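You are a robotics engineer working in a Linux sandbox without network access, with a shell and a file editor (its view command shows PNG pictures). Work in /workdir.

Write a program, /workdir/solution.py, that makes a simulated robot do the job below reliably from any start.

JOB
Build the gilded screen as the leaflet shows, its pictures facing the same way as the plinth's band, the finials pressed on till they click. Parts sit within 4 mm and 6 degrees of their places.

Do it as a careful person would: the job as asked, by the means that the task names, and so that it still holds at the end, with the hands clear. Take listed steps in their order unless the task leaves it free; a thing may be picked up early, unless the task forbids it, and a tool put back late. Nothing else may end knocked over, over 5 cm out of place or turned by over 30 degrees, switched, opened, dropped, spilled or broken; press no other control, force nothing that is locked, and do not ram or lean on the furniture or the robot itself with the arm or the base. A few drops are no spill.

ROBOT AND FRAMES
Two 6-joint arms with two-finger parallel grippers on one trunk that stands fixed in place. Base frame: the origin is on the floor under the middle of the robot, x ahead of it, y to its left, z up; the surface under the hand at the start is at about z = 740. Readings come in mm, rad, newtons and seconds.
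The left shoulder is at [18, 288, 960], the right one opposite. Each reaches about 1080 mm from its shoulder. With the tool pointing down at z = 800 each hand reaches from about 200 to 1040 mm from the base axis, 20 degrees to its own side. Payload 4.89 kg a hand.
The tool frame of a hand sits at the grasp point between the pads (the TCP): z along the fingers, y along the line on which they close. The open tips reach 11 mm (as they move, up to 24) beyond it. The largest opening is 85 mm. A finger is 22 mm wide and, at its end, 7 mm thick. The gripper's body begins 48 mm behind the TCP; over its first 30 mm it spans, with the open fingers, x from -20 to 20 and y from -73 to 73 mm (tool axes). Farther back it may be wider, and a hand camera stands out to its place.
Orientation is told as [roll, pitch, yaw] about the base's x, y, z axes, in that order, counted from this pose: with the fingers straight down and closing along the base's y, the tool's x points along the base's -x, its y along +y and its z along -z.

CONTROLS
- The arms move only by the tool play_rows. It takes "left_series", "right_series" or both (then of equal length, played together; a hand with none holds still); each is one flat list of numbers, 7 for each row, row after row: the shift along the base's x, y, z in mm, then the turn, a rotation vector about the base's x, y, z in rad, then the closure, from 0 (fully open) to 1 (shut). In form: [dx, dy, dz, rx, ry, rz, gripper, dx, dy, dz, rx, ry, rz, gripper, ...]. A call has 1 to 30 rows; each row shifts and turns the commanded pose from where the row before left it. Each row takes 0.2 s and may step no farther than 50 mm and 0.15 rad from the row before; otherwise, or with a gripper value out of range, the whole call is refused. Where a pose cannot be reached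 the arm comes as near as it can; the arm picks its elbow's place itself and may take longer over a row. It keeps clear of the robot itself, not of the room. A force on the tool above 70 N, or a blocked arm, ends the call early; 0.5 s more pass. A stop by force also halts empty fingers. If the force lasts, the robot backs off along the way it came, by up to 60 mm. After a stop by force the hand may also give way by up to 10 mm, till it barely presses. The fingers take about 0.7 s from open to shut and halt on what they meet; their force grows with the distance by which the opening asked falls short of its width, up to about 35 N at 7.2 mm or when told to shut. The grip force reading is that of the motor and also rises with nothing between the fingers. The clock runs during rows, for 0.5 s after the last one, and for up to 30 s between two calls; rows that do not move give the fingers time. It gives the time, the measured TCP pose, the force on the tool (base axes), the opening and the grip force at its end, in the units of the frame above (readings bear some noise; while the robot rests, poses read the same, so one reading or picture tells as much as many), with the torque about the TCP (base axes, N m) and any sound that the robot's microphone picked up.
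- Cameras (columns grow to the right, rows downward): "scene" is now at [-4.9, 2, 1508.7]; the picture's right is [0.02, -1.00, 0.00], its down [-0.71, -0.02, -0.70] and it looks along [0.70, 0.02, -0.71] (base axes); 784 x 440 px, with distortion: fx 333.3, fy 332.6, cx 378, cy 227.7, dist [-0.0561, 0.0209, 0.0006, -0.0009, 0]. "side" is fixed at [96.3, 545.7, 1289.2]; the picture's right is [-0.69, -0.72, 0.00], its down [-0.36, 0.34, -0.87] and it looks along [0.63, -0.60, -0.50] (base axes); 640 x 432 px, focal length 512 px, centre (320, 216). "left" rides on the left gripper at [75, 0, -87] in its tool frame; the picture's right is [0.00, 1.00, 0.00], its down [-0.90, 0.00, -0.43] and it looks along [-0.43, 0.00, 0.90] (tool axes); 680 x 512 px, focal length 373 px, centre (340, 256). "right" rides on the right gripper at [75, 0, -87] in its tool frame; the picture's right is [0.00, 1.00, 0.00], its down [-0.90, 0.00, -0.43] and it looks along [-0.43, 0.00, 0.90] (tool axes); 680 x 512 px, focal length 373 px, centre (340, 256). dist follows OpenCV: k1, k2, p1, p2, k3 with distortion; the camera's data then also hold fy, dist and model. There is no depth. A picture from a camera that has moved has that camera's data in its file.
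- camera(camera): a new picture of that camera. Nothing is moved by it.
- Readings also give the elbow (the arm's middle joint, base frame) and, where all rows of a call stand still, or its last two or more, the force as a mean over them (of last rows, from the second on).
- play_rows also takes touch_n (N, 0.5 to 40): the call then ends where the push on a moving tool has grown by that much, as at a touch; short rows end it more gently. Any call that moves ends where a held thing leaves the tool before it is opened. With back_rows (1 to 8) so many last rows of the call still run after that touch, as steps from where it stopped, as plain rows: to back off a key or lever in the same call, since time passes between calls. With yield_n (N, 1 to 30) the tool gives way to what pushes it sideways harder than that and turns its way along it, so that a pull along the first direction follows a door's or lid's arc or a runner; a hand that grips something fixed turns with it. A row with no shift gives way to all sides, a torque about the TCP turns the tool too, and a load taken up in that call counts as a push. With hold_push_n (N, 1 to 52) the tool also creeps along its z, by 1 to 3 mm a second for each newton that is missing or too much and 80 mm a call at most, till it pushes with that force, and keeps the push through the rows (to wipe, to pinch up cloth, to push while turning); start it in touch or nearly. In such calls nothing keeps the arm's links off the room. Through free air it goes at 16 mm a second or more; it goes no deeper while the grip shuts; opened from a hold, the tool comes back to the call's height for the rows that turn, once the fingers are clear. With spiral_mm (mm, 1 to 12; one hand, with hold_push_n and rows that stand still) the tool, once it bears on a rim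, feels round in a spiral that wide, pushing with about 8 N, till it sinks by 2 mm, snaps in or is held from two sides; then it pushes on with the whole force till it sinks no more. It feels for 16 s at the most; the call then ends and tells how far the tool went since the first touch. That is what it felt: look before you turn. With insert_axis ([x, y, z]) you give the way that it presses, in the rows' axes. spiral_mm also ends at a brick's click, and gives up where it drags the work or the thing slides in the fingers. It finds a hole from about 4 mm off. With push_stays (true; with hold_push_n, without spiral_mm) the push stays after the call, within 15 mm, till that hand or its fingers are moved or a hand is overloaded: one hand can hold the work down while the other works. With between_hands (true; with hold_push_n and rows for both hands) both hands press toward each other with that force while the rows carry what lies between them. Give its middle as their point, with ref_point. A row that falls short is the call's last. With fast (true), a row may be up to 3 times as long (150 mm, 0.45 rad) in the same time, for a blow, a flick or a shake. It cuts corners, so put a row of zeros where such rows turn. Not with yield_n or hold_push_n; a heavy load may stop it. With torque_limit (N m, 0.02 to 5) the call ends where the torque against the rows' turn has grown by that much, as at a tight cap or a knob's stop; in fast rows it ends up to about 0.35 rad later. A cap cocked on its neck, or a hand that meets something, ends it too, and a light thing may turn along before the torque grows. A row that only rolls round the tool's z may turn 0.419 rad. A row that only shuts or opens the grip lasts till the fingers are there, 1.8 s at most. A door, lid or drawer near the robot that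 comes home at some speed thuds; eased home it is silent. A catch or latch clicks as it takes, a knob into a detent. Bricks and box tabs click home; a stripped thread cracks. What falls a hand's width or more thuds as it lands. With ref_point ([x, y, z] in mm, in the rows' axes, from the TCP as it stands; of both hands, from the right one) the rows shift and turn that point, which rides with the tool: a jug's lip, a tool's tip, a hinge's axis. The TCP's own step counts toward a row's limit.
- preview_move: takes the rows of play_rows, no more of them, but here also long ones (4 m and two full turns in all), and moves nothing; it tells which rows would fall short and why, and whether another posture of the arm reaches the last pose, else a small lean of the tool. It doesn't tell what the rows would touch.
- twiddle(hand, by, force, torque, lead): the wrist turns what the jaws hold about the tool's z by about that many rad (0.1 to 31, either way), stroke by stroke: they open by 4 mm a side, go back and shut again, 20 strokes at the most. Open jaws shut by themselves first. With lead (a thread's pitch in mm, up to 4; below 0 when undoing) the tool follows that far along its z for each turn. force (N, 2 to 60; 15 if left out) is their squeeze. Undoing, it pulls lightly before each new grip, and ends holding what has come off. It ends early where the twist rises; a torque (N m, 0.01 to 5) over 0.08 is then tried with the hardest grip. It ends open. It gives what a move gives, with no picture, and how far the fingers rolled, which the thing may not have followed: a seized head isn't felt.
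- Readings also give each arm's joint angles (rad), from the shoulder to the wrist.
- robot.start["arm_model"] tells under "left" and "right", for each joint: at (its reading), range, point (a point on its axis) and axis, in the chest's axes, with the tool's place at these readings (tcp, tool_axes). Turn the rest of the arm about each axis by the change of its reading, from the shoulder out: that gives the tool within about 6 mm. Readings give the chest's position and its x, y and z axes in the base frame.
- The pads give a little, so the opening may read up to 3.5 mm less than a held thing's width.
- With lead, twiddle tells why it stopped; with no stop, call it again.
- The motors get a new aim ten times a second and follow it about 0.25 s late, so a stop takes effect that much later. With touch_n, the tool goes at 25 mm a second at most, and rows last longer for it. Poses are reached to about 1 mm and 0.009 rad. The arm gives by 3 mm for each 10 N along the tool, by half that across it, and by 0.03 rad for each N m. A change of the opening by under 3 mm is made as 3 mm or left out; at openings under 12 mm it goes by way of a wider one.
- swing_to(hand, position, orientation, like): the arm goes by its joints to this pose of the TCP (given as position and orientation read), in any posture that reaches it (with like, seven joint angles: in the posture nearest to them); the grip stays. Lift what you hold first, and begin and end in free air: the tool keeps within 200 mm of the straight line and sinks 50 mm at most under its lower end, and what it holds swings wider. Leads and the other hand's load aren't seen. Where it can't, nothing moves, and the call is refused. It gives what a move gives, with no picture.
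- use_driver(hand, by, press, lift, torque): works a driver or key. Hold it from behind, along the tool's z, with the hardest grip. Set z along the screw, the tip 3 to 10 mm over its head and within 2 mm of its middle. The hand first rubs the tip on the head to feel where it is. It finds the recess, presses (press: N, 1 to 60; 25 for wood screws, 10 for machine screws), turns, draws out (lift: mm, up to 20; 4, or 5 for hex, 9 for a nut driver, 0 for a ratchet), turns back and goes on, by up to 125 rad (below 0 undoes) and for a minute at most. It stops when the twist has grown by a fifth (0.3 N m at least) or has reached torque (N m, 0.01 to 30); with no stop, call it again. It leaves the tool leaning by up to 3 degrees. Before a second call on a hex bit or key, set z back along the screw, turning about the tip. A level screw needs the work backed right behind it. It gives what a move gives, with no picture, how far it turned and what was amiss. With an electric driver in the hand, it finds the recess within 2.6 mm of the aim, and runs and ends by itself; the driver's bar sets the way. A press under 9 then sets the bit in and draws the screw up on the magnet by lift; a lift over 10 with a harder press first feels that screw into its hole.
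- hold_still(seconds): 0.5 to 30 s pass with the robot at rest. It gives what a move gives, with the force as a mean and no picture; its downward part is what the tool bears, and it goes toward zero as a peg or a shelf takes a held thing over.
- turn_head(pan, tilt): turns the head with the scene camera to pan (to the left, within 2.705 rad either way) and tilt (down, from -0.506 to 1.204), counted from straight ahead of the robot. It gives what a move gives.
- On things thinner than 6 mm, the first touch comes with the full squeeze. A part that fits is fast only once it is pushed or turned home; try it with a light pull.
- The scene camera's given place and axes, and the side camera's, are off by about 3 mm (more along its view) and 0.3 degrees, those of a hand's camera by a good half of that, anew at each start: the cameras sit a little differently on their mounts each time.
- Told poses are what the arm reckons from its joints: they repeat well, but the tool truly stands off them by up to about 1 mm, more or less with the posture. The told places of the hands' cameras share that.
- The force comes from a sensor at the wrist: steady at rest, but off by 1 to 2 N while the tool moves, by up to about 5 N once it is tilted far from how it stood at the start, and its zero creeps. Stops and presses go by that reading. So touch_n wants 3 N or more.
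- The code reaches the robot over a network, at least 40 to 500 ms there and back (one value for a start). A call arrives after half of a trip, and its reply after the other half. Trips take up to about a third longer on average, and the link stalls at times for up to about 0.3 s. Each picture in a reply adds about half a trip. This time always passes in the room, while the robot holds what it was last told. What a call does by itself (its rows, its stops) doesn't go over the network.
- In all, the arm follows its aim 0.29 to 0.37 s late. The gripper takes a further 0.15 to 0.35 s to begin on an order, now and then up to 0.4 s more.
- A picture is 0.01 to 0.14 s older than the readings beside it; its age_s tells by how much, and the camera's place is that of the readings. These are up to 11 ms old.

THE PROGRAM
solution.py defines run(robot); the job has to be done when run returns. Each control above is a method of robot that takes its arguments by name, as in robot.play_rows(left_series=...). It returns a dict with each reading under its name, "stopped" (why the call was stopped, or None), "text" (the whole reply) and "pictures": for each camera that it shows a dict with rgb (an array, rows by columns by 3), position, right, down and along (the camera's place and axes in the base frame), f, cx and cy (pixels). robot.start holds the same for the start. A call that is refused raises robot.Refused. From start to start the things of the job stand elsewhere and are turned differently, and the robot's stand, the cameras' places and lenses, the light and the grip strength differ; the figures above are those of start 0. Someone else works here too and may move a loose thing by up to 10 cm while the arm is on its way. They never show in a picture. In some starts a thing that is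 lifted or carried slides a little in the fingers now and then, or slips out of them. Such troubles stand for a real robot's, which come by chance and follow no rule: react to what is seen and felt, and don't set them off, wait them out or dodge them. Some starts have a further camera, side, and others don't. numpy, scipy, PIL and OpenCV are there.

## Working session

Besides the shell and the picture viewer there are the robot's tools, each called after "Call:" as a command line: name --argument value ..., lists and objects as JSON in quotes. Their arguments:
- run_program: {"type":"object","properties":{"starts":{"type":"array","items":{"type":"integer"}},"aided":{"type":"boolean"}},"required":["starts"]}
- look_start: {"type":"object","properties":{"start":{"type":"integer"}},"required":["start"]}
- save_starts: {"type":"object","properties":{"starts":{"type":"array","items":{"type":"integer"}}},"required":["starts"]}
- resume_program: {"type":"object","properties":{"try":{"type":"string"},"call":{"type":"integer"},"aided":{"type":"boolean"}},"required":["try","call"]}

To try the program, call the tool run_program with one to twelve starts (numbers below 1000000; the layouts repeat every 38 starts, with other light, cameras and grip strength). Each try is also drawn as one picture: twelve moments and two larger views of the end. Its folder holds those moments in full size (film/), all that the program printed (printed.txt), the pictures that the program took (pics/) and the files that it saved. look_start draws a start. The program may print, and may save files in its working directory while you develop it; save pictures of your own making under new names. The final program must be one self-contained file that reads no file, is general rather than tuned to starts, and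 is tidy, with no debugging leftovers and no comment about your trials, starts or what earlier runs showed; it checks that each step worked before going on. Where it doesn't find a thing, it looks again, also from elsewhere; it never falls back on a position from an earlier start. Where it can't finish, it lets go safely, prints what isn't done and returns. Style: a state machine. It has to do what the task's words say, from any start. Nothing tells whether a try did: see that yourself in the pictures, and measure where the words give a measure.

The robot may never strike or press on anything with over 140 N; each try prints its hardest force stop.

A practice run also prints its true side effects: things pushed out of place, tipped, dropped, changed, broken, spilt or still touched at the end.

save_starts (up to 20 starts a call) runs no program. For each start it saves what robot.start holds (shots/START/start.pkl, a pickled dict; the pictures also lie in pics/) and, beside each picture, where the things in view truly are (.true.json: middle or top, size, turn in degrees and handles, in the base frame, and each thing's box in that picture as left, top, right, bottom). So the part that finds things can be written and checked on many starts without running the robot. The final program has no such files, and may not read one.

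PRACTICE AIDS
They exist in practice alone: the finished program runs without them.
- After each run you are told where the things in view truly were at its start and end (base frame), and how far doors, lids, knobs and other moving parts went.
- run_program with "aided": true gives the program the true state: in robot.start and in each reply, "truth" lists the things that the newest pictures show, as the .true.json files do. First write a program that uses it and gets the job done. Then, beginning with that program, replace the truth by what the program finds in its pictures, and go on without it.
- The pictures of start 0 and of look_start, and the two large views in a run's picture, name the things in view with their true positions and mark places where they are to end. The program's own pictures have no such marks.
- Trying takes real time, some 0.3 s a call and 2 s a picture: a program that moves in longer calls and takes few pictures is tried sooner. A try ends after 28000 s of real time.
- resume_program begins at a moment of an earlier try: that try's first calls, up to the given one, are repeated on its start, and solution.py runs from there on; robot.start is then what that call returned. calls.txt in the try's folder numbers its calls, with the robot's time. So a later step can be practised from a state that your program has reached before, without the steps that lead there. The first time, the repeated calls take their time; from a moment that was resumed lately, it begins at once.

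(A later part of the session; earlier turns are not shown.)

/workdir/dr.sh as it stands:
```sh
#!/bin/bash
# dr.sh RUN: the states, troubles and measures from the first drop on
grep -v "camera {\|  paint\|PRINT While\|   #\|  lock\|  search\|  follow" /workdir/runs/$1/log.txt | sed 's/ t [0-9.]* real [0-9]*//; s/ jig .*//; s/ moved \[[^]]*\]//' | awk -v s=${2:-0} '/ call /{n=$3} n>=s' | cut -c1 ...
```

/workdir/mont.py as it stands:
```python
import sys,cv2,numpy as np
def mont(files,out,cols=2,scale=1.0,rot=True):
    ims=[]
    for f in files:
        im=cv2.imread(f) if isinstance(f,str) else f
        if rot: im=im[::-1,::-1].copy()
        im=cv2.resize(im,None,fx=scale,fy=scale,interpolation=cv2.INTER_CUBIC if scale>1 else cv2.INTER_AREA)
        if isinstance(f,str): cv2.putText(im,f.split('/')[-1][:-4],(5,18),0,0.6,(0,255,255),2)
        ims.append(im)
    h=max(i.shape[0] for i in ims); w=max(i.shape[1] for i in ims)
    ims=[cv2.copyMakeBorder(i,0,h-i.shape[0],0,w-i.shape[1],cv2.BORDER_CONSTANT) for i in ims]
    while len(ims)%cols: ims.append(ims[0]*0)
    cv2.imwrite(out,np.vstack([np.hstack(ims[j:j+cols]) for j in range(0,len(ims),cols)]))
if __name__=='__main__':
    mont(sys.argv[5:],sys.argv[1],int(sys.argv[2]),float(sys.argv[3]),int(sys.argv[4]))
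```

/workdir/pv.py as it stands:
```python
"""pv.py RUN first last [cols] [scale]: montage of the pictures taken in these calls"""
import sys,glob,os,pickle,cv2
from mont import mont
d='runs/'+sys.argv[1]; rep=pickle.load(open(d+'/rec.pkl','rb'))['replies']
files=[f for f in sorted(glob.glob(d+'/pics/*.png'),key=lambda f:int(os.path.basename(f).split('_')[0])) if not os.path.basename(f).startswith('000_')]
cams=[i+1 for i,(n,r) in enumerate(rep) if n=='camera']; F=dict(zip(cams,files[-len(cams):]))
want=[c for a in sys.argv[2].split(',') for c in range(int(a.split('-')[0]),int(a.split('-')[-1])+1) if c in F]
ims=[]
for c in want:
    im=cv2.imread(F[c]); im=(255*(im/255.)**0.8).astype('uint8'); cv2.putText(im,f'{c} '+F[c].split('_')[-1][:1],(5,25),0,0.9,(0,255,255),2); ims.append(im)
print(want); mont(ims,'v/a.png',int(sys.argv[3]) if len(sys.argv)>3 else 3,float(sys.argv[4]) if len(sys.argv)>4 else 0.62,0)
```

View /workdir/v/b.png

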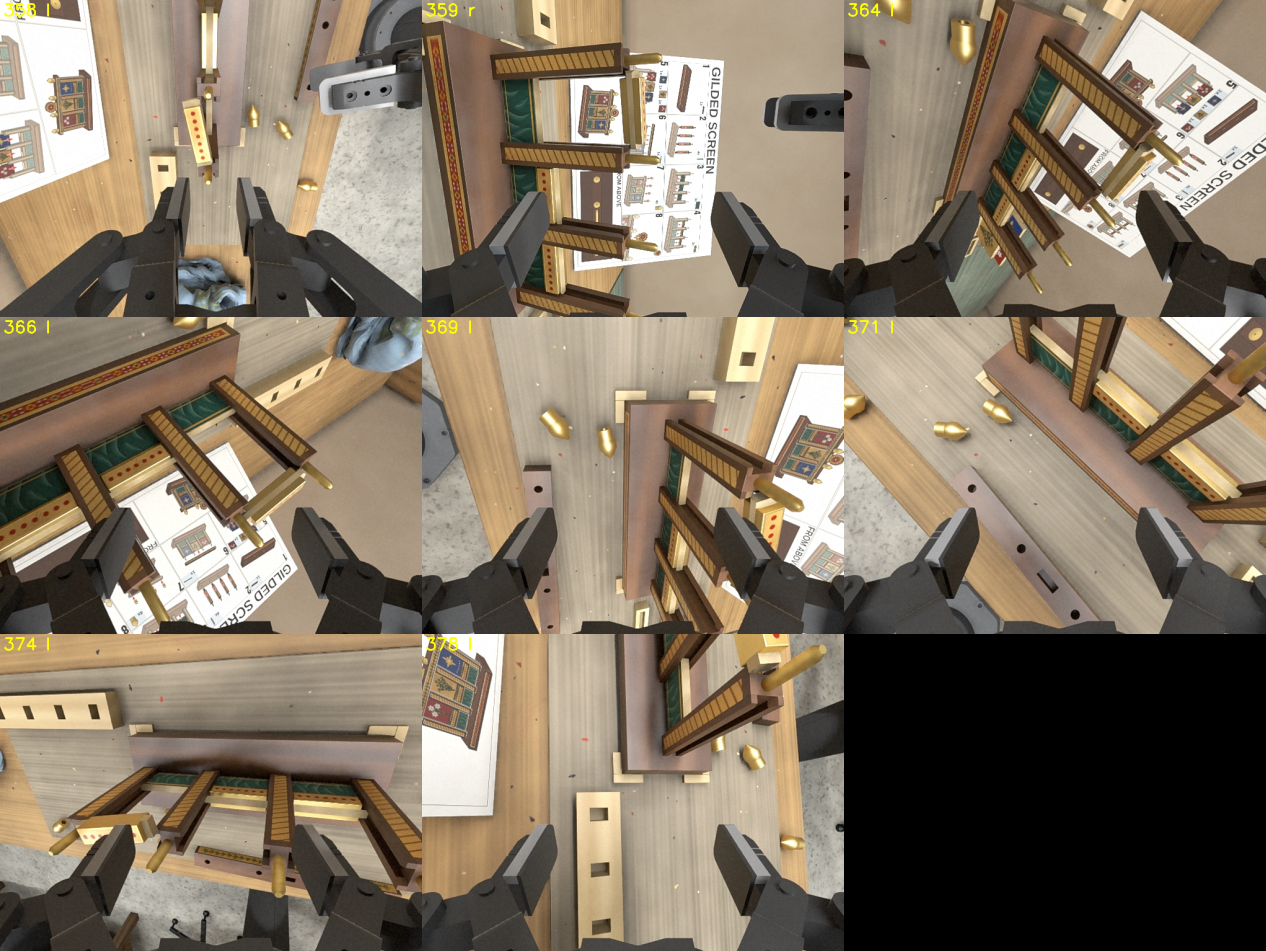

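View /workdir/v/a.png

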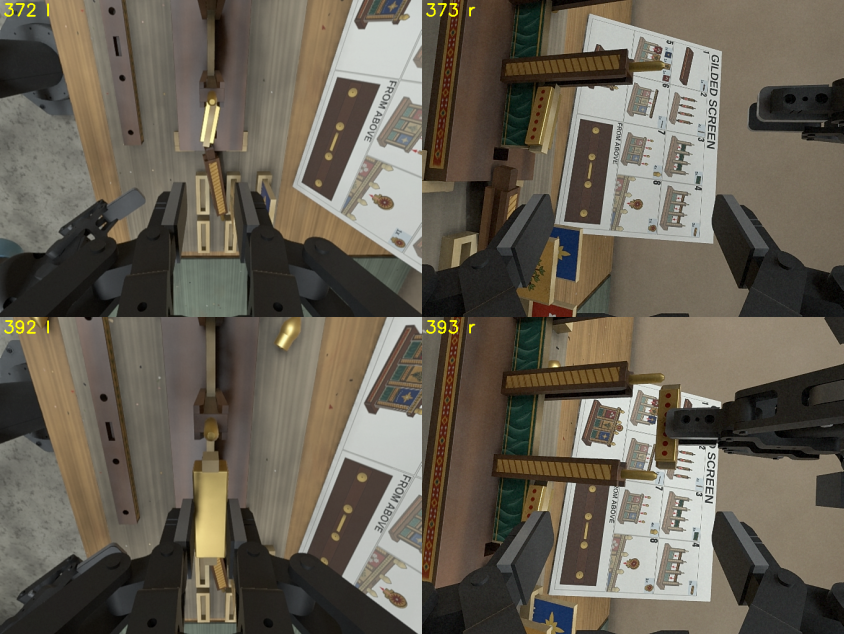

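```bash
cd /workdir && grep -n "^[A-Z_]* call\|  plan\|measure" runs/033_start189/log.txt | sed 's/ t [0-9.]* real [0-9]*//; s/ jig .*//; s/ moved \[[^]]*\]//' | awk -F: '{print $2}' | awk '/ call /{n=$3} n>=30 && n<372' | grep "plan\|CHECK\|ALIGN" | cut -c1-90; grep -A12 "DROP rail" runs/033_start189/log.txt | cut -c1-170;  grep -B12 "DROP rail" runs/033_start189/log.txt | cut -c1-170
```

```text
  plan post -123.0 cost 1.86 sink 0 from [79.6 193.3 61.9] [('left', 22, 44, [0.0, 0.0, 13
ALIGN call 61
CHECK call 67
  plan post -41.0 cost 1.86 sink 0 from [80.4 358.0 62.5] [('left', 22, 44, [0.0, 0.0, 130
ALIGN call 104
CHECK call 116
  plan post 41.0 cost 1.86 sink 0 from [81.6 305.2 63.3] [('left', 22, 44, [0.0, 0.0, 130.
ALIGN call 134
CHECK call 145
  plan post 123.0 cost 1.81 sink 0 from [81.4 250.9 62.2] [('left', 22, 44, [0.0, 0.0, 130
  plan post 123.0 cost 1.82 sink 0 from [80.6 251.5 60.5] [('left', 22, 44, [0.0, 0.0, 130
ALIGN call 238
CHECK call 250
  plan green panel 82.0 cost 4.09 sink 34 from [-13.8 -342.0 -6.4] [('right', 8, 30, [0.0,
ALIGN call 269
CHECK call 280
  plan green panel 0.0 cost 4.19 sink 34 from [-20.3 -244.6 -6.1] [('left', 8, 30, [0.0, 0
ALIGN call 299
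CHECK call 312
  plan green panel -82.0 cost 5.09 sink 34 from [42.1 -345.5 -6.5] [('right', 8, 30, [0.0,
ALIGN call 331
CHECK call 346
  plan rail -82.0 cost 3.1 sink 16 from [167.7 298.4 -34.7] [('left', 18, 40, [0.0, 0.0, 2
ALIGN call 365
CHECK call 371
  DROP rail [-1.8 -81.9 157.8]
   #367 l 2 rows [0.0 0.0 0.0]  -> [661.6 -26.0 961.4] F [0.1 0.1 1.2] w 26.8  
   #368 l 3 rows [0.0 0.0 0.0]  -> [661.6 -26.0 961.4] F [0.2 -0.1 1.0] w 26.8  
   #369 l 2 rows [0.0 0.0 0.0]  -> [661.6 -26.0 961.4] F [0.3 0.1 1.2] w 0.0  
  TROUBLE the rail slipped out of the left hand
  PRINT While trying to line the part up by sight: the rail slipped out of the left hand.
RECOVER call 369 t 991.9 real 1660
   #370 l 2 rows [0.0 0.0 0.0]  -> [661.6 -26.0 961.4] F [0.2 0.0 0.8] w 26.8  
   #371 l 17 rows [-0.2 -0.1 72.0] {'touch_n': 8} -> [661.4 -25.9 1033.1] F [0.2 0.4 1.1] w 26.8  
CHECK call 371 t 998.2 real 1664
   #372 camera {'camera': 'left'}
   #373 camera {'camera': 'right'}
  lock True [0.8 3.4 -1.6]
   #357 l 2 rows [-2.0 1.0 0.0]  -> [830.1 354.6 804.8] F [0.0 0.2 0.9] w 39.6  
   #358 l 13 rows [0.0 -1.0 -35.0] {'touch_n': 5} -> [829.8 353.3 769.9] F [-0.3 0.1 0.8] w 39.6  
   #359 l 2 rows [0.0 0.0 0.0]  -> [829.8 353.3 769.9] F [-0.1 0.1 0.9] w 18.0  
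   #360 l 7 rows [0.0 0.0 40.0]  -> [830.0 353.4 810.0] F [0.1 0.0 0.7] w 18.0  
CARRY call 360 t 967.4 real 1629
   #361 l 16 rows [-166.0 -380.0 253.0]  -> [662.9 -26.5 1063.2] F [0.0 0.7 0.5] w 18.0  
   #362 l 4 rows [1.0 0.0 -90.0]  -> [664.0 -26.2 973.5] F [0.0 0.4 0.7] w 18.0  
   #363 r 2 rows [0.0 0.0 0.0]  -> [439.4 -589.2 1100.1] F [-0.6 0.2 0.2] w 84.8  
   #364 r 10 rows [181.0 254.0 -20.0]  -> [620.4 -334.9 1081.2] F [0.0 -1.3 2.0] w 84.8  
   #365 r 8 rows [-33.0 235.0 -136.0]  -> [587.1 -99.6 945.0] F [-0.3 -2.6 1.1] w 84.8  
ALIGN call 365 t 984.3 real 1652
   #366 l 4 rows [-3.0 0.0 -12.0]  -> [661.6 -26.0 961.3] F [0.1 -0.1 1.0] w 18.0  
  DROP rail [-1.8 -81.9 157.8]
```

```bash
cd /workdir && awk '/^ALIGN call 331/{p=1} /^APPROACH call 348/{p=0} p' runs/033_start189/log.txt | cut -c1-190; python pv.py 033_start189 313-314,332-348 3
```

```text
ALIGN call 331 t 890.4 real 1499
   #332 camera {'camera': 'right'}
   #333 camera {'camera': 'left'}
  measure 2 q 0.73 off [-1.9 0.9 162.6 0.1 0.0 0.4] moved [0.1 0.2 -0.6 0.1 -0.2 0.2] anchor [-0.0 -0.3] jig [663.4 55.7 781.9 -0.1] 1s
   #334 r 2 rows [2.0 -1.0 -1.0]  -> [663.5 -26.8 994.2] F [-1.1 0.0 0.0] w 7.9  
   #335 r 9 rows [0.0 0.0 -28.0] {'touch_n': 8} -> [663.3 -26.8 966.6] F [-0.7 -0.3 0.8] w 7.9  
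   #336 camera {'camera': 'right'}
   #337 camera {'camera': 'left'}
  measure 2 q 0.69 off [0.2 -0.1 130.1 -0.1 -0.2 -0.0] moved [0.2 -0.3 -4.4 -0.2 -0.2 0.1] anchor [0.2 -0.2] jig [663.1 55.5 781.9 -0.1] 1s
   #338 r 3 rows [0.0 0.0 4.0] {'touch_n': 8} -> [663.5 -26.8 970.3] F [0.0 0.1 0.9] w 7.9  
   #339 r 2 rows [0.0 0.0 0.0] {'touch_n': 8} -> [663.5 -26.8 970.3] F [-0.4 0.3 0.5] w 7.9  
   #340 camera {'camera': 'right'}
   #341 camera {'camera': 'left'}
  measure 2 q 0.74 off [0.0 -0.1 133.6 -0.1 0.3 0.0] moved [0.0 0.1 -0.1 0.0 0.0 0.0] anchor [0.2 -0.3] jig [663.1 55.6 781.9 -0.1] 1s
PROBE call 341 t 902.7 real 1530
   #342 r 12 rows [0.0 0.0 -10.0] {'touch_n': 5} -> [663.5 -26.7 960.2] F [-0.3 0.1 1.6] w 7.9  
INSERT call 342 t 908.7 real 1536
   #343 r 23 rows [0.0 0.0 -84.0] {'touch_n': 8} -> [663.7 -26.7 877.0] F [-0.5 -0.1 1.1] w 7.9  
   #344 r 8 rows [0.0 0.0 -6.0] {'touch_n': 5} -> [663.7 -26.6 870.2] F [-0.8 -0.1 0.7] w 7.9  
RELEASE call 344 t 916.8 real 1544
   #345 r 2 rows [0.0 0.0 0.0]  -> [663.7 -26.6 870.2] F [-0.6 0.2 1.0] w 16.8  
   #346 r 17 rows [0.3 -0.0 72.5] {'touch_n': 8} -> [663.2 -26.4 942.8] F [-1.1 -0.5 0.3] w 16.8  
CHECK call 346 t 923.0 real 1550
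   #347 camera {'camera': 'right'}
   #348 camera {'camera': 'left'}
  measure 2 q 0.49 off [0.1 0.3 0.9 -0.2 -0.2 -0.2] moved [0.4 0.2 0.1 -0.2 -0.2 -0.2] anchor [-0.2 -0.4] jig [663.7 55.9 781.9 -0.2] 1s
  paint 1.0
CHOOSE call 348 t 923.0 real 1557
  plan rail -82.0 cost 3.1 sink 16 from [167.7 298.4 -34.7] [('left', 18, 40, [0.0, 0.0, 29.6], [0.0, 0.0, -1.0])]
[313, 314, 332, 333, 336, 337, 340, 341, 347, 348]
```

View /workdir/v/a.png

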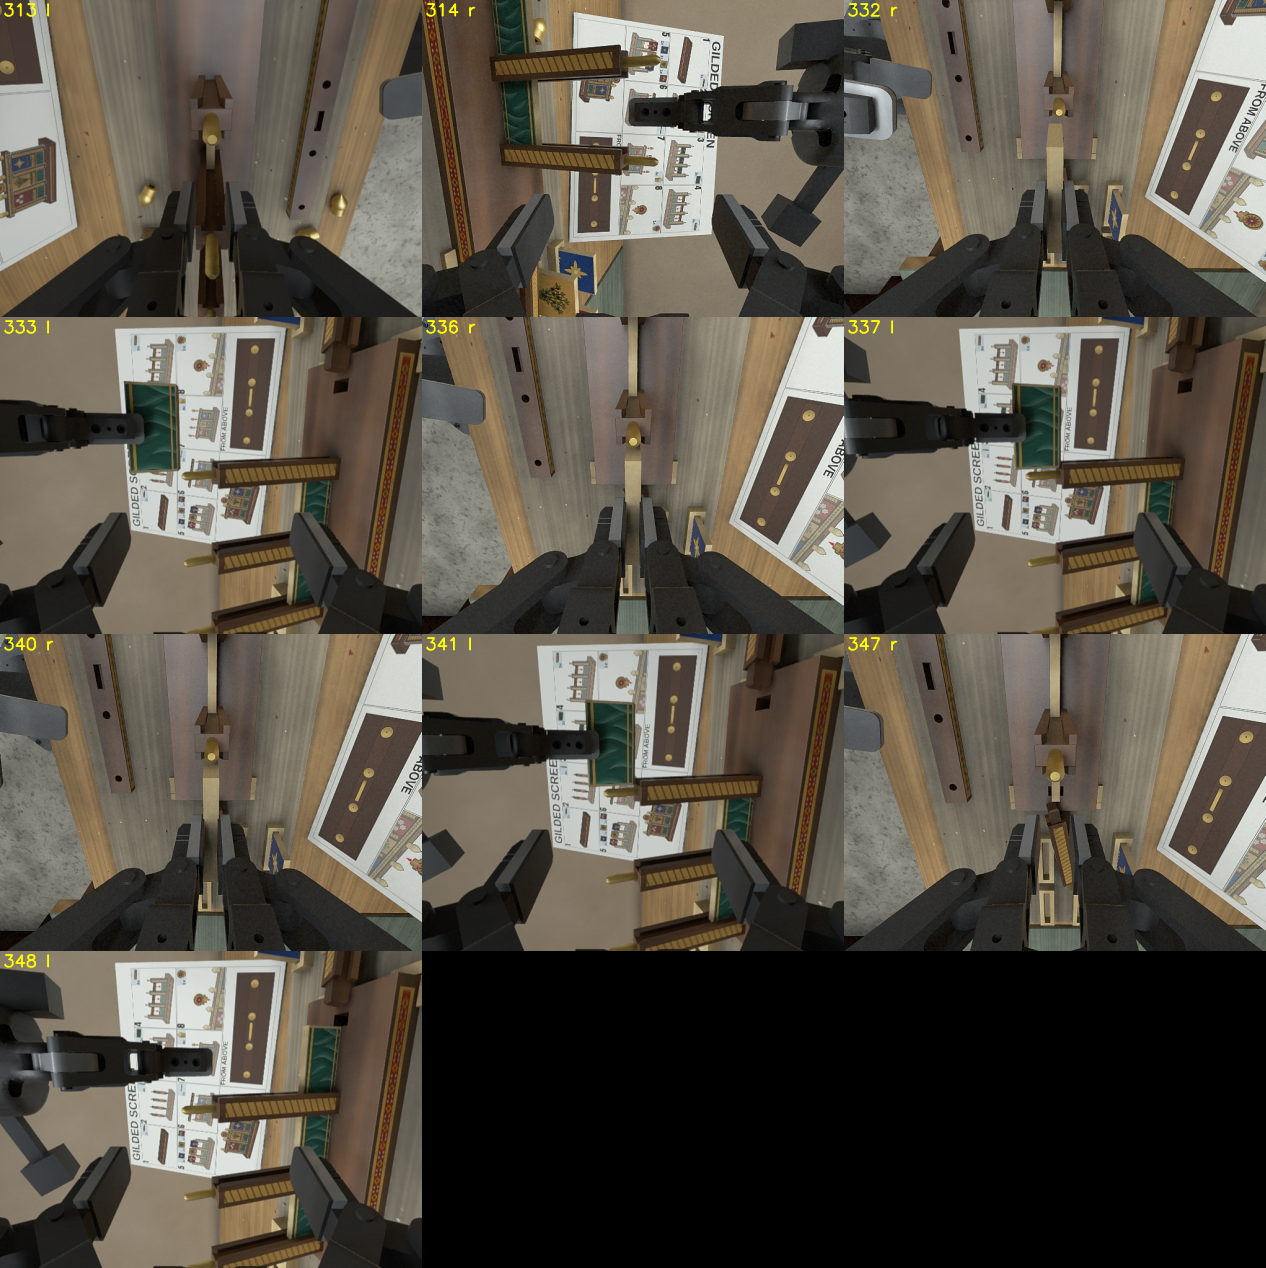

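```bash
cd /workdir && ./dr.sh 033_start193 0 600 130 | awk '/DROP /{c++} c>=2' | head -34; echo ======; ./dr.sh 033_start194 0 600 130 | awk '/DROP /{c++} c>=1' | head -36
```

```text
  DROP green panel [0.0 1.2 181.5]
  TROUBLE the green panel slipped out of the right hand
RECOVER call 209
CHECK call 211
  measure 2 q 0.52 off [-0.6 0.5 -0.9 0.8 -0.5 -0.3] anchor [0.2 -0.2]
INSPECT call 213
  measure 2 q 0.5 off [-0.7 0.2 -4.1 0.5 -0.2 -0.4] anchor [0.8 0.0]
  caught True [6.2 0.1 26.9 0.4 -10.2 -0.7] 2s
PRESS call 221
CHECK call 230
  measure 2 q 0.58 off [0.8 -0.0 6.3 -0.4 -0.6 -0.5] anchor [0.1 -0.1]
INSPECT call 232
  measure 2 q 0.43 off [-0.8 0.2 3.6 0.4 0.6 -0.4] anchor [0.5 -0.0]
PRESS call 240
CHECK call 249
  measure 2 q 0.36 off [-0.4 0.1 5.4 -0.0 1.0 -0.1] anchor [0.2 -0.1]
INSPECT call 251
  measure 2 q 0.42 off [-0.4 0.2 3.4 0.3 -0.1 -0.3] anchor [0.4 -0.1]
CHOOSE call 260
  plan green panel -82.0 cost 5.03 sink 34 from [40.1 -346.2 -6.2] [('right', 8, 30, [0.0, 0.0, 51.1], [0.0, 0.0, -1.0])]
APPROACH call 260
GRASP call 265
CARRY call 269
ALIGN call 272
  measure 2 q 0.65 off [-0.6 1.4 161.3 0.2 -0.7 0.1] anchor [0.8 -0.2]
  TROUBLE the right hand fell short of its goal
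RECOVER call 276
REPLAN call 277
  plan green panel -82.0 cost 3.1 sink 34 from [40.3 -345.4 -4.5] [('right', 8.0, None, [0.3, -0.4, 51.7], [-0.01, -0.0, -1.0])]
CARRY call 277
ALIGN call 279
  measure 2 q 0.67 off [-1.6 0.1 161.9 1.1 0.7 0.3] anchor [1.0 -0.1]
  TROUBLE the right hand fell short of its goal
RECOVER call 283
======
  DROP green panel [0.3 83.4 180.0]
  TROUBLE the green panel slipped out of the right hand
RECOVER call 182
CHECK call 184
  measure 2 q 0.49 off [-0.6 0.6 28.5 0.8 -0.5 -0.2] anchor [0.6 -0.3]
INSPECT call 186
  measure 2 q 0.58 off [-0.4 -0.4 26.0 -0.8 -0.2 0.5] anchor [0.4 0.1]
PRESS call 194
  TROUBLE no hand can come down on the part
RECOVER call 194
CHECK call 196
INSPECT call 196
  measure 2 q 0.58 off [-0.2 -0.5 25.9 -1.0 -0.4 0.6] anchor [0.4 0.1]
PRESS call 203
  TROUBLE no hand can come down on the part
RECOVER call 203
CHECK call 205
INSPECT call 205
  measure 2 q 0.58 off [-0.3 -0.4 25.9 -0.9 -0.3 0.6] anchor [0.3 0.1]
  PRINT The green panel does not sit; taking it again.
CHOOSE call 212
  plan green panel 82.0 cost 7.36 sink 40 from [-17.6 -245.1 -5.5] [('right', 8, 30, [0.0, 3.5, 53.9], [0.0, 0.17, -0.98])]
APPROACH call 212
GRASP call 218
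CARRY call 222
ALIGN call 226
  measure 2 q 0.64 off [-0.1 -1.0 163.5 -0.6 0.7 0.5] anchor [0.1 0.1]
  measure 2 q 0.66 off [0.9 -0.1 132.9 1.2 -0.6 -0.4] anchor [0.2 -0.1]
PROBE call 233
INSERT call 234
  TROUBLE the green panel stuck on its way down
RECOVER call 236
REPLAN call 237
  plan green panel 82.0 cost 11.24 sink 40 from [-16.4 -244.4 -5.1] [('right', 8.0, None, [0.2, 4.1, 53.9], [0.01, 0.17, -0.99]), 
HAND_OVER call 237
  inhand q 0.61 [0.9 1.5 0.7 0.0 0.1 -0.0]
```

```bash
cd /workdir; ls; wc -l src/*.py; cp -r src src_v12; cat build.py
```

```text
build.py
cal005.npy
cases.py
dev.py
dr.sh
dv.py
e1.py
e2.py
e3.py
e4.py
e5.py
e6.py
ed1.py
ed2.py
ed3.py
ed4.py
ed5.py
ed6.py
ed7.py
ed8.py
ed9.py
lg.sh
lib0.py
mont.py
pics
pl005.npy
pv.py
rp.py
runs
shots
sim.py
solution.py
solution_x.py
src
src_v1
src_v10
src_v11
src_v2
src_v3
src_v4
src_v5
src_v6
src_v7
src_v8
src_v9
start0
sub.py
t1.py
t10.py
t11.py
t12.py
t13.py
t14.py
t15.py
t16.py
t17.py
t18.py
t19.py
t2.py
t20.py
t21.py
t22.py
t23.py
t24.py
t25.py
t26.py
t27.py
t28.py
t29.py
t3.py
t30.py
t31.py
t32.py
t33.py
t34.py
t35.py
t36.py
t37.py
t38.py
t39.py
t4.py
t40.py
t41.py
t42.py
t43.py
t44.py
t45.py
t46.py
t47.py
t48.py
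t49.py
t5.py
t50.py
t51.py
t52.py
t53.py
t54.py
t55.py
t56.py
t57.py
t58.py
t59.py
t6.py
t60.py
t61.py
t62.py
t63.py
t64.py
t65.py
t66.py
t67.py
t68.py
t69.py
t7.py
t70.py
t71.py
t72.py
t73.py
t74.py
t75.py
t76.py
t77.py
t78.py
t79.py
t8.py
t80.py
t81.py
t82.py
t83.py
t84.py
t85.py
t86.py
t87.py
t88.py
t89.py
t9.py
t90.py
t91.py
t92.py
t93.py
t94.py
t95.py
tr.sh
v
x1.py
x2.py
x3.py
x4.py
x5.py
x6.py
x7.py
    14 src/a_head.py
   153 src/b_geom.py
    93 src/c_shape.py
   116 src/d_arm.py
   269 src/d_parts.py
   233 src/e_view.py
   356 src/f_hand.py
   498 src/g_scene.py
   256 src/h_plan.py
   493 src/j_job.py
   109 src/z_dev.py
  2590 total
"""build.py final | dev [stop=N] [resume=RUN:CALL] [exp=file]"""
import sys,glob,pickle,base64
src=''.join(open(f).read() for f in sorted(glob.glob('/workdir/src/[a-y]_*.py')))
if sys.argv[1]=='dev':
    o=dict(a.split('=') for a in sys.argv[2:]); res=None
    if 'resume' in o:
        r,c=o['resume'].split(':'); res=base64.b64encode(pickle.dumps(pickle.load(open(f'/workdir/runs/{r}/rec.pkl','rb'))['snaps'][int(c)])).decode()
    src+=f"\nSTOP_AT={o.get('stop',99)}\nRESUME={res!r}\n"+open('/workdir/src/z_dev.py').read()
    if 'exp' in o: src+='\n'+open(o['exp']).read()
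open('/workdir/solution.py','w').write(src); compile(src,'solution.py','exec')
```

```bash
cd /workdir; cat src/a_head.py src/d_parts.py
```

```text
"""Builds the gilded screen: posts, green panels, rails, pictures, beam, finials, crest.

Every part is found by fitting its outline to pictures of the hand cameras, is measured again
in the fingers before it is set in, and is looked at once more when it has been let go.
Lengths are in mm and angles in rad; a pose is a 4 x 4 matrix in the robot's base frame.
"""
import copy
import enum
import functools
import itertools

import cv2
import numpy as np
from scipy.spatial.transform import Rotation


# ------------------------------------------------------------------ the kit

# The jig's frame lies in the middle of the plinth's top; the band faces its -x.
PITCH = 82.0
POST_YS = PITCH * np.array([-1.5, -0.5, 0.5, 1.5])
BAY_YS = PITCH * np.array([-1.0, 0.0, 1.0])
BOARD_TOP, TABLE_TOP = -30.0, -42.0


def frame_marks(corner, first, second, step=2.0):
    """The four sides of a rectangle."""
    corners = np.array(corner, float) + np.array([0 * first, first, first + second, second, 0 * first])
    return np.vstack([line(a, b, step) for a, b in zip(corners, corners[1:])])


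def spots(middle, *ranges):
    return np.array(middle, float) + lattice(*ranges)


PLINTH = Shape([box((-50, 50), (-150, 150), (BOARD_TOP, 0))],
               marks=[frame_marks((-8.6, y - 6.1, 0), 17.2 * X, 12.2 * Y, 1.2) for y in POST_YS]
               + [frame_marks((-50, -140, -20), 280 * Y, 16 * Z, 8)],
               cores=[box((x - 12, x + 12), (y - 19, y + 19), (BOARD_TOP, BOARD_TOP + 6))
                      for x in (-48, 48) for y in (-141, 141)])
BOARD = box((-168, 130), (-395, 400), (TABLE_TOP - 100, BOARD_TOP))
UNSEEN_POSTS = box((40, 130), (-395, 400), (BOARD_TOP, 160))
CLUTTER = [box((-130, 130), (y, 1200), (TABLE_TOP, TABLE_TOP + height)) for y, height in ((465, 55), (495, 115))]
UNSEEN = box((350, 1500), (-1200, 1200), (0, 960))
TABLE = box((-600, 900), (-1200, 1200), (TABLE_TOP - 100, TABLE_TOP))
LEAFLET = Shape(marks=[frame_marks((0, -210, 0), 420 * Y, 297 * Z, 8)],
                hull=[box((-12, 110), (-228, 228), (-30, 315))])


class Grasp:
    """A pose of the tool in a part's frame, with the part's width there and a cost."""

    def __init__(self, tool, width, cost):
        self.tool, self.width, self.cost = tool, width, cost


def pinch(closing, width, anchors, bites, cost=0.0, count=24):
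    """Grasps that close along one axis of a part, coming from all round that axis.

    Each anchor is (point, cost); each bite is (how far the tips reach past the point, how far
    the point lies beside the pads' middle, cost).
    """
    first = -Z if abs(closing[2]) < 0.5 else X
    grasps = []
    for angle, side, (point, far), (depth, aside, poor) in itertools.product(
            np.arange(count) * 2 * np.pi / count, (1, -1), anchors, bites):
        tool = facing(point, apply(spin(closing, angle), first), side * closing)
        grasps.append(Grasp(tool @ pose((aside, 0, depth - finger_tip(width))), width, cost + far + poor))
    return grasps


class Rest:
    """A way in which a part stands or lies, with a point of it that then shows a telling paint."""

    def __init__(self, turn, height, paint, key, holder=(), fallen=False):
        self.frame = shifted(turn, -apply(turn, key))
        self.key_height = height - self.frame[2, 3]
        self.paint, self.holder, self.fallen = paint, list(holder), fallen
        self.doubt = 0.1 if fallen else -0.05 if holder else 0


class Kind:
    """One sort of part, in the frame that it has in the finished screen.

    paints:  (paint, points, normal) of its faces
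    rests:   the ways in which it can stand or lie, the usual one first
    twins:   the turns that leave it looking the same
    stroke:  how far above its seat it first meets what takes it
    sinks:   how far it may slide down its grooves by itself where the hand can't follow
    peek:    how far in front of its slot it is first held, since it hides the slot from its hand
    motif:   points that its picture covers, and leaves bare when it is upside down
    """

    def __init__(self, name, count, shape, paints, rests, grasps, twins, stroke, sinks=0, peek=0, motif=()):
        self.name, self.count, self.shape, self.paints = name, count, shape, paints
        self.rests, self.grasps, self.twins = rests, grasps, twins
        self.stroke, self.sinks, self.peek, self.motif = stroke, sinks, peek, motif
        self.two_faced = any(normal is None or normal[0] > 0 for _, _, normal in paints)
        self.centre = shape.hull[0][0][:3, 3]
        self.radius = norm(shape.hull[0][1])
        points = corners(shape.hull)
        self.sole = points[points[:, 2] < points[:, 2].min() + 1]

    def lookalikes(self, frame):
        """A pose and those that look much the same from afar."""
        if self is FINIAL:
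            return [about(frame, self.centre, turn * np.pi / 4 * Z) for turn in range(8)]
        if self is RAIL:
            rolled = [about(frame, self.centre, side * QUARTER * frame[:3, 1]) for side in (-1, 1)]
            return [frame, max(rolled, key=lambda other: other[2, 2])]
        return [frame]

    def rolls(self, frame):
        return self is FINIAL and abs(frame[2, 2]) < 0.7

    def unrolled(self, frame):
        """The same pose, but with its y level if the part looks the same however it is rolled."""
        return facing(frame[:3, 3], frame[:3, 2], cross(Z, frame[:3, 2])) if self.rolls(frame) else frame

    def righting(self, frame):
        """The smallest turn after which the part would rest on a level surface."""
        if self.rolls(frame):
            return unit(cross(Z, frame[:3, 2])) * (FINIAL_LEAN - angle_between(frame[:3, 2], Z))
        up = max(frame[:3, :3].T, key=lambda axis: abs(axis[2]))
        return cross(up, Z) * np.sign(up[2])

    def levers(self, frame, axes):
        """How far the part reaches out from each of three axes through its centre."""
        arms = (corners(self.shape.hull) - self.centre) @ frame[:3, :3].T
        return np.array([np.linalg.norm(np.cross(arms, axis), axis=1).max() for axis in axes[:3, :3].T])

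    def sigma(self, frame, level, upright):
        """Bounds on shifts and turns for a part whose ends are unsure by so many mm."""
        turns = np.array([upright, upright, level]) / self.levers(frame, UPRIGHT)
        return np.array([level, level, upright, *np.minimum(turns, 0.15)])

    def slack(self, scale):
        """Bounds on how the part may have slid between the pads, along and about the tool's axes."""
        rocking = 0.06 if self is FINIAL else 0.01
        return np.array([3 * scale, 0.5, 3 * scale, rocking, 0.06 * scale, rocking])

    def moved(self, first, second):
        """How far the ends of the part have moved between two poses; a finial may have rolled."""
        points = [(0, 0, 0), (0, 0, 35)] if self is FINIAL else corners(self.shape.hull)
        return np.linalg.norm(apply(first, points) - apply(second, points), axis=1).max()


UPRIGHT, HALF_TURN = np.eye(4), spin(Z, np.pi)
ON_BACK, ON_FACE, ON_SIDE = spin(Y, QUARTER), spin(Y, -QUARTER), spin(X, QUARTER)
FINIAL_LEAN = 1.484
LOW_BITES = [(0, 0), (4, 0.5), (-4, 0.5)]


def bites(*depths):
    """Bites of these depths, the first being the best, in the pads' middle or beside it."""
    return [(depth, aside, 0.4 * rank + cost) for rank, depth in enumerate(depths)
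            for aside, cost in LOW_BITES]


def post():
    flanges = [box(side * np.array(x), (-11, 11), z) for side in (-1, 1)
               for x, z in (((4.7, 11), (0, 124)), ((7, 11), (124, 130)))]
    shape = Shape(flanges + [box((-4.7, 4.7), (-6, 6), (0, 130)), box((-8, 8), (-5.5, 5.5), (-20, 0))],
                  [Lathe([(130, 0), (130, 4), (156, 4), (160, 2.2), (160, 0)], count=10)],
                  [line((x, y, 6), (x, y, 125), 4) for x in (-11, 11) for y in (-6.25, 6.25)],
                  hull=[box((-11, 11), (-11, 11), (0, 130)), box((-4, 4), (-4, 4), (130, 160)),
                        box((-8, 8), (-5.5, 5.5), (-20, 0))])
    paints = [('gilt', spots((0, 0, 146), (Z, 8, 4)), None)]
    paints += [('gilt', spots((11 * side, 0, 70), (Z, 45, 15)), side * X) for side in (-1, 1)]
    anchors = [((0, 0, z), cost) for z, cost in ((116, 0), (100, 1), (65, 2), (30, 3))]
    return Kind('post', 4, shape, paints,
                [Rest(UPRIGHT, 26, 'gilt', (-11, 0, 45), [box((-22, 22), (-28, 28), (-26, 0))]),
                 Rest(UPRIGHT, 20, 'gilt', (0, 0, 146), fallen=True),
                 *(Rest(turn, 11, 'gilt', (0, 0, 146), fallen=True) for turn in (ON_BACK, ON_SIDE))],
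                pinch(X, 22, anchors, bites(20, 9)) + pinch(Y, 22, anchors, bites(20, 9), 1.0),
                [UPRIGHT, HALF_TURN], stroke=20)


def panel(name, count, paint, height, stroke, sinks, stripes=(), rear='pale', plain=(-27, 27), motif=()):
    shape = Shape([box((-4, 4), (-34, 34), (0, height))],
                  marks=[line((-4, y, 2), (-4, y, height - 2), 3) for y in (-32, 32)]
                  + [line((-4, -30, z), (-4, 30, z), 4) for z in stripes])
    face = np.vstack([spots((-4, y, height / 2 + 4), (Z, height / 2 - 12, 4)) for y in plain])
    top = [((0, y, height), abs(y) / 5) for y in (0, -6, 6)]
    grasps = (pinch(X, 8, top, [(20, 0, 0), (13, 0, 0.3), (10, 0, 0.8)], count=72)
              + pinch(X, 8, [((0, -22, height / 2), 0), ((0, 22, height / 2), 0), ((0, 0, 8), 0)],
                      [(10, 0, 0)], 2.0)
              + pinch(Y, 68, [((0, 0, z), 0) for z in (12, height / 2, height - 12)],
                      [(12, 0, 0), (2.8, 0, 1.0)], 2.0))
    key = (-4, 24, height - 13)
    return Kind(name, count, shape, [(paint, face, -X)] + [(paint, face * (-1, 1, 1), X)] * (rear == paint),
                [Rest(UPRIGHT, 4, paint, key, [box((-12, 12), (-42.5, 42.5), (-4, 12))]),
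                 Rest(UPRIGHT, 0, paint, key, fallen=True), Rest(ON_BACK, 4, paint, key, fallen=True),
                 Rest(ON_FACE, 4, rear, (4, 0, height / 2), fallen=True)],
                grasps, [UPRIGHT], stroke, sinks, motif=[(-4, side * y, z) for y, z in motif for side in (-1, 1)])


def rail():
    shape = Shape([box((-9, 9), (-28, 28), (0, 16)), box((-4, 4), (-34, 34), (0, 16))],
                  marks=[circle(2, pose((x, y, 8), QUARTER * Y), 4) for x in (-9, 9)
                         for y in np.arange(-3, 4) * 7.5])
    along = [((0, y, 8), abs(y) / 8) for y in (0, -17, 17)]
    paints = [('shiny', spots((6.5 * side, 0, 8 + 8 * up), (Y, 20, 10)), up * Z) for side in (-1, 1) for up in (-1, 1)]
    paints += [('shiny', spots((9 * side, 0, z), (Y, 20, 10)), side * X) for side in (-1, 1) for z in (3.5, 12.5)]
    paints += [('ruby', spots((9 * side, 0, 8), (Y, 22.5, 7.5)), side * X) for side in (-1, 1)]
    return Kind('rail', 3, shape, paints,
                [Rest(turn, height, 'shiny', (0, 0, 8))
                 for turn, height in ((UPRIGHT, 0), (ON_BACK, 9), (spin(X, 0.33), 8.5))],
                pinch(X, 18, along, bites(5.5, 2.5, -1)) + pinch(Z, 16, along, bites(6.5, 3, 0), 0.5)
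                + pinch(Y, 68, along[:1], bites(5.5, 2.5, -1), 1.5),
                [UPRIGHT, HALF_TURN], stroke=90, sinks=22)


def beam():
    marks = [circle(4.55, pose((0, y, 18)), 14) for y in POST_YS]
    marks.append(frame_marks((-4.3, -12.25, 18), 8.6 * X, 24.5 * Y, 1.5))
    along = [((0, y, 9), abs(y) / 15) for y in (0, -15, 15, -40, 40, -70, 70)]
    return Kind('beam', 1, Shape([box((-14, 14), (-145, 145), (0, 18))], marks=marks),
                [('dark', spots((0, 0, 9) + 9 * side * Z, (X, 9, 9), (Y, 120, 30)), side * Z) for side in (-1, 1)],
                [Rest(UPRIGHT, 0, 'dark', (0, 22, 18)), Rest(ON_BACK, 14, 'gilt', (-14, 0, 9), fallen=True)],
                pinch(X, 28, along, bites(6.5, 3.5, 0, -4.2)) + pinch(Z, 18, along, bites(11, 4), 0.5),
                [UPRIGHT, HALF_TURN], stroke=30, peek=45)


def finial():
    profile = [(0, 0), (0, 9), (12, 9), (15, 10.1), (18.5, 10.4), (21.5, 10.1), (26, 7.7), (30, 4.7), (35, 0)]
    shape = Shape(lathes=[Lathe(profile)], marks=[circle(4.1, UPRIGHT, 14)], cores=[box((-6, 6), (-6, 6), (0, 20))],
                  hull=[box((-9.5, 9.5), (-9.5, 9.5), (0, 27)), box((-4, 4), (-4, 4), (27, 35))])
    round_bites = [(8.7, 0, 0), (14, 0, 0.1), (6, 0, 0.8)] + [
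        (depth, side * aside, cost) for depth, aside, cost in ((7, 2.5, 0.3), (6.2, 5, 0.7)) for side in (-1, 1)]
    grasps = [grasp for angle in np.arange(12) * np.pi / 12
              for grasp in pinch(heading(angle), 20.8, [((0, 0, 18), 0)], round_bites)]
    grasps += pinch(Z, 35, [((0, 0, 17.5), 0)], bites(8, 6) + [(6, 7, 1), (6, -7, 1)], 2.0)
    return Kind('finial', 4, shape, [('shiny', spots((0, 0, 15), (Z, 8, 8), (X, 4, 4), (Y, 4, 4)), None)],
                [Rest(spin(Y, FINIAL_LEAN), 9, 'gilt', (0, 0, 15)), Rest(UPRIGHT, 0, 'gilt', (0, 0, 15))],
                grasps, [spin(Z, angle) for angle in np.arange(24) * np.pi / 12], stroke=12)


def crest():
    sun, tenon = pose((0, 0, 28.5), QUARTER * Y), box((-4, 4), (-12, 12), (-12, 0))
    turns = [sun @ spin(Z, angle) for angle in np.arange(12) * np.pi / 6]
    rays = [line(apply(turn, (12.5, 2.3 * side, face)), apply(turn, (20, 0.2 * side, face)))
            for turn in turns for side in (-1, 1) for face in (-4, 4)]
    shape = Shape([box((-4.5, 4.5), (-20, 20), (0, 7.5)), tenon],
                  [Lathe([(-4, 0), (-4, 25), (4, 25), (4, 0)], sun, 60)],
                  rays, [box((-24, 24), (-6.4, 6.4), (-4, 4), turn) for turn in turns[:6]],
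                  hull=[box((-4, 4), (-25, 25), (0, 53.5)), tenon])
    rim = circle(23, sun, 8)[:, :3]
    disc = [((0, 0, 28.5), 0)]
    return Kind('crest', 1, shape, [('gilt', rim, None)],
                [Rest(UPRIGHT, 17, 'gilt', (0, 0, 51), [box((-12, 12), (-21, 21), (-17, 0))]),
                 Rest(UPRIGHT, 12, 'gilt', (0, 0, 51), fallen=True), Rest(ON_BACK, 4, 'gilt', (0, 0, 51), fallen=True),
                 Rest(spin(X, -1.382), 19.6, 'gilt', (0, -22, 32.5), fallen=True)],
                pinch(X, 8, disc, [(-3, 0, 0), (-15.5, 0, 1)]) + pinch(Y, 50, disc, [(2.8, 0, 0), (10, 0, 0)], 2.0),
                [UPRIGHT], stroke=12, peek=30)


POST, RAIL, BEAM, FINIAL, CREST = post(), rail(), beam(), finial(), crest()
GREEN = panel('green panel', 3, 'green', 40, stroke=130, sinks=40, stripes=(34, 36.5), rear='green', plain=(-22, 0, 22))
LILY, OLIVE, STAR = (panel(name, 1, paint, 73, stroke=74, sinks=0, motif=motif) for name, paint, motif in (
    ('lily panel', 'red', [(13, 44), (17, 45), (13, 48), (13, 41), (3.5, 56), (3.5, 60)]),
    ('olive panel', 'gilt', [(19, 49), (16, 47), (14, 42), (9.5, 56), (9, 52), (12, 38)]),
    ('star panel', 'blue', [(10, 42), (13, 42), (15, 42), (6, 48), (0.5, 55), (0.5, 58)])))
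KINDS = [POST, GREEN, LILY, STAR, OLIVE, CREST, BEAM, RAIL, FINIAL]


class Slot:
    """A place in the screen; its anchors are the slots of the parts that take this one."""

    def __init__(self, kind, y, z, anchors=()):
        self.kind, self.seat, self.anchors = kind, pose((0, y, z)), anchors
        self.joint = np.array([0, y, z + kind.stroke + kind.sole[0, 2]])
        self.filled = False


def leaflet_steps():
    """The slots, step by step as the leaflet shows them."""
    posts = [Slot(POST, y, 0) for y in POST_YS]
    top = Slot(BEAM, 0, 130, posts)
    greens, rails, pictures = ([Slot(kind, y, z, posts[i:i + 2]) for i, (y, kind) in enumerate(zip(BAY_YS, kinds))]
                               for z, kinds in ((0, [GREEN] * 3), (40, [RAIL] * 3), (56, [STAR, OLIVE, LILY])))
    finials = [Slot(FINIAL, y, 148, [anchor]) for y, anchor in zip(POST_YS, posts)]
    return [posts, greens, rails, pictures, [top], finials, [Slot(CREST, 0, 148, [top])]]
```

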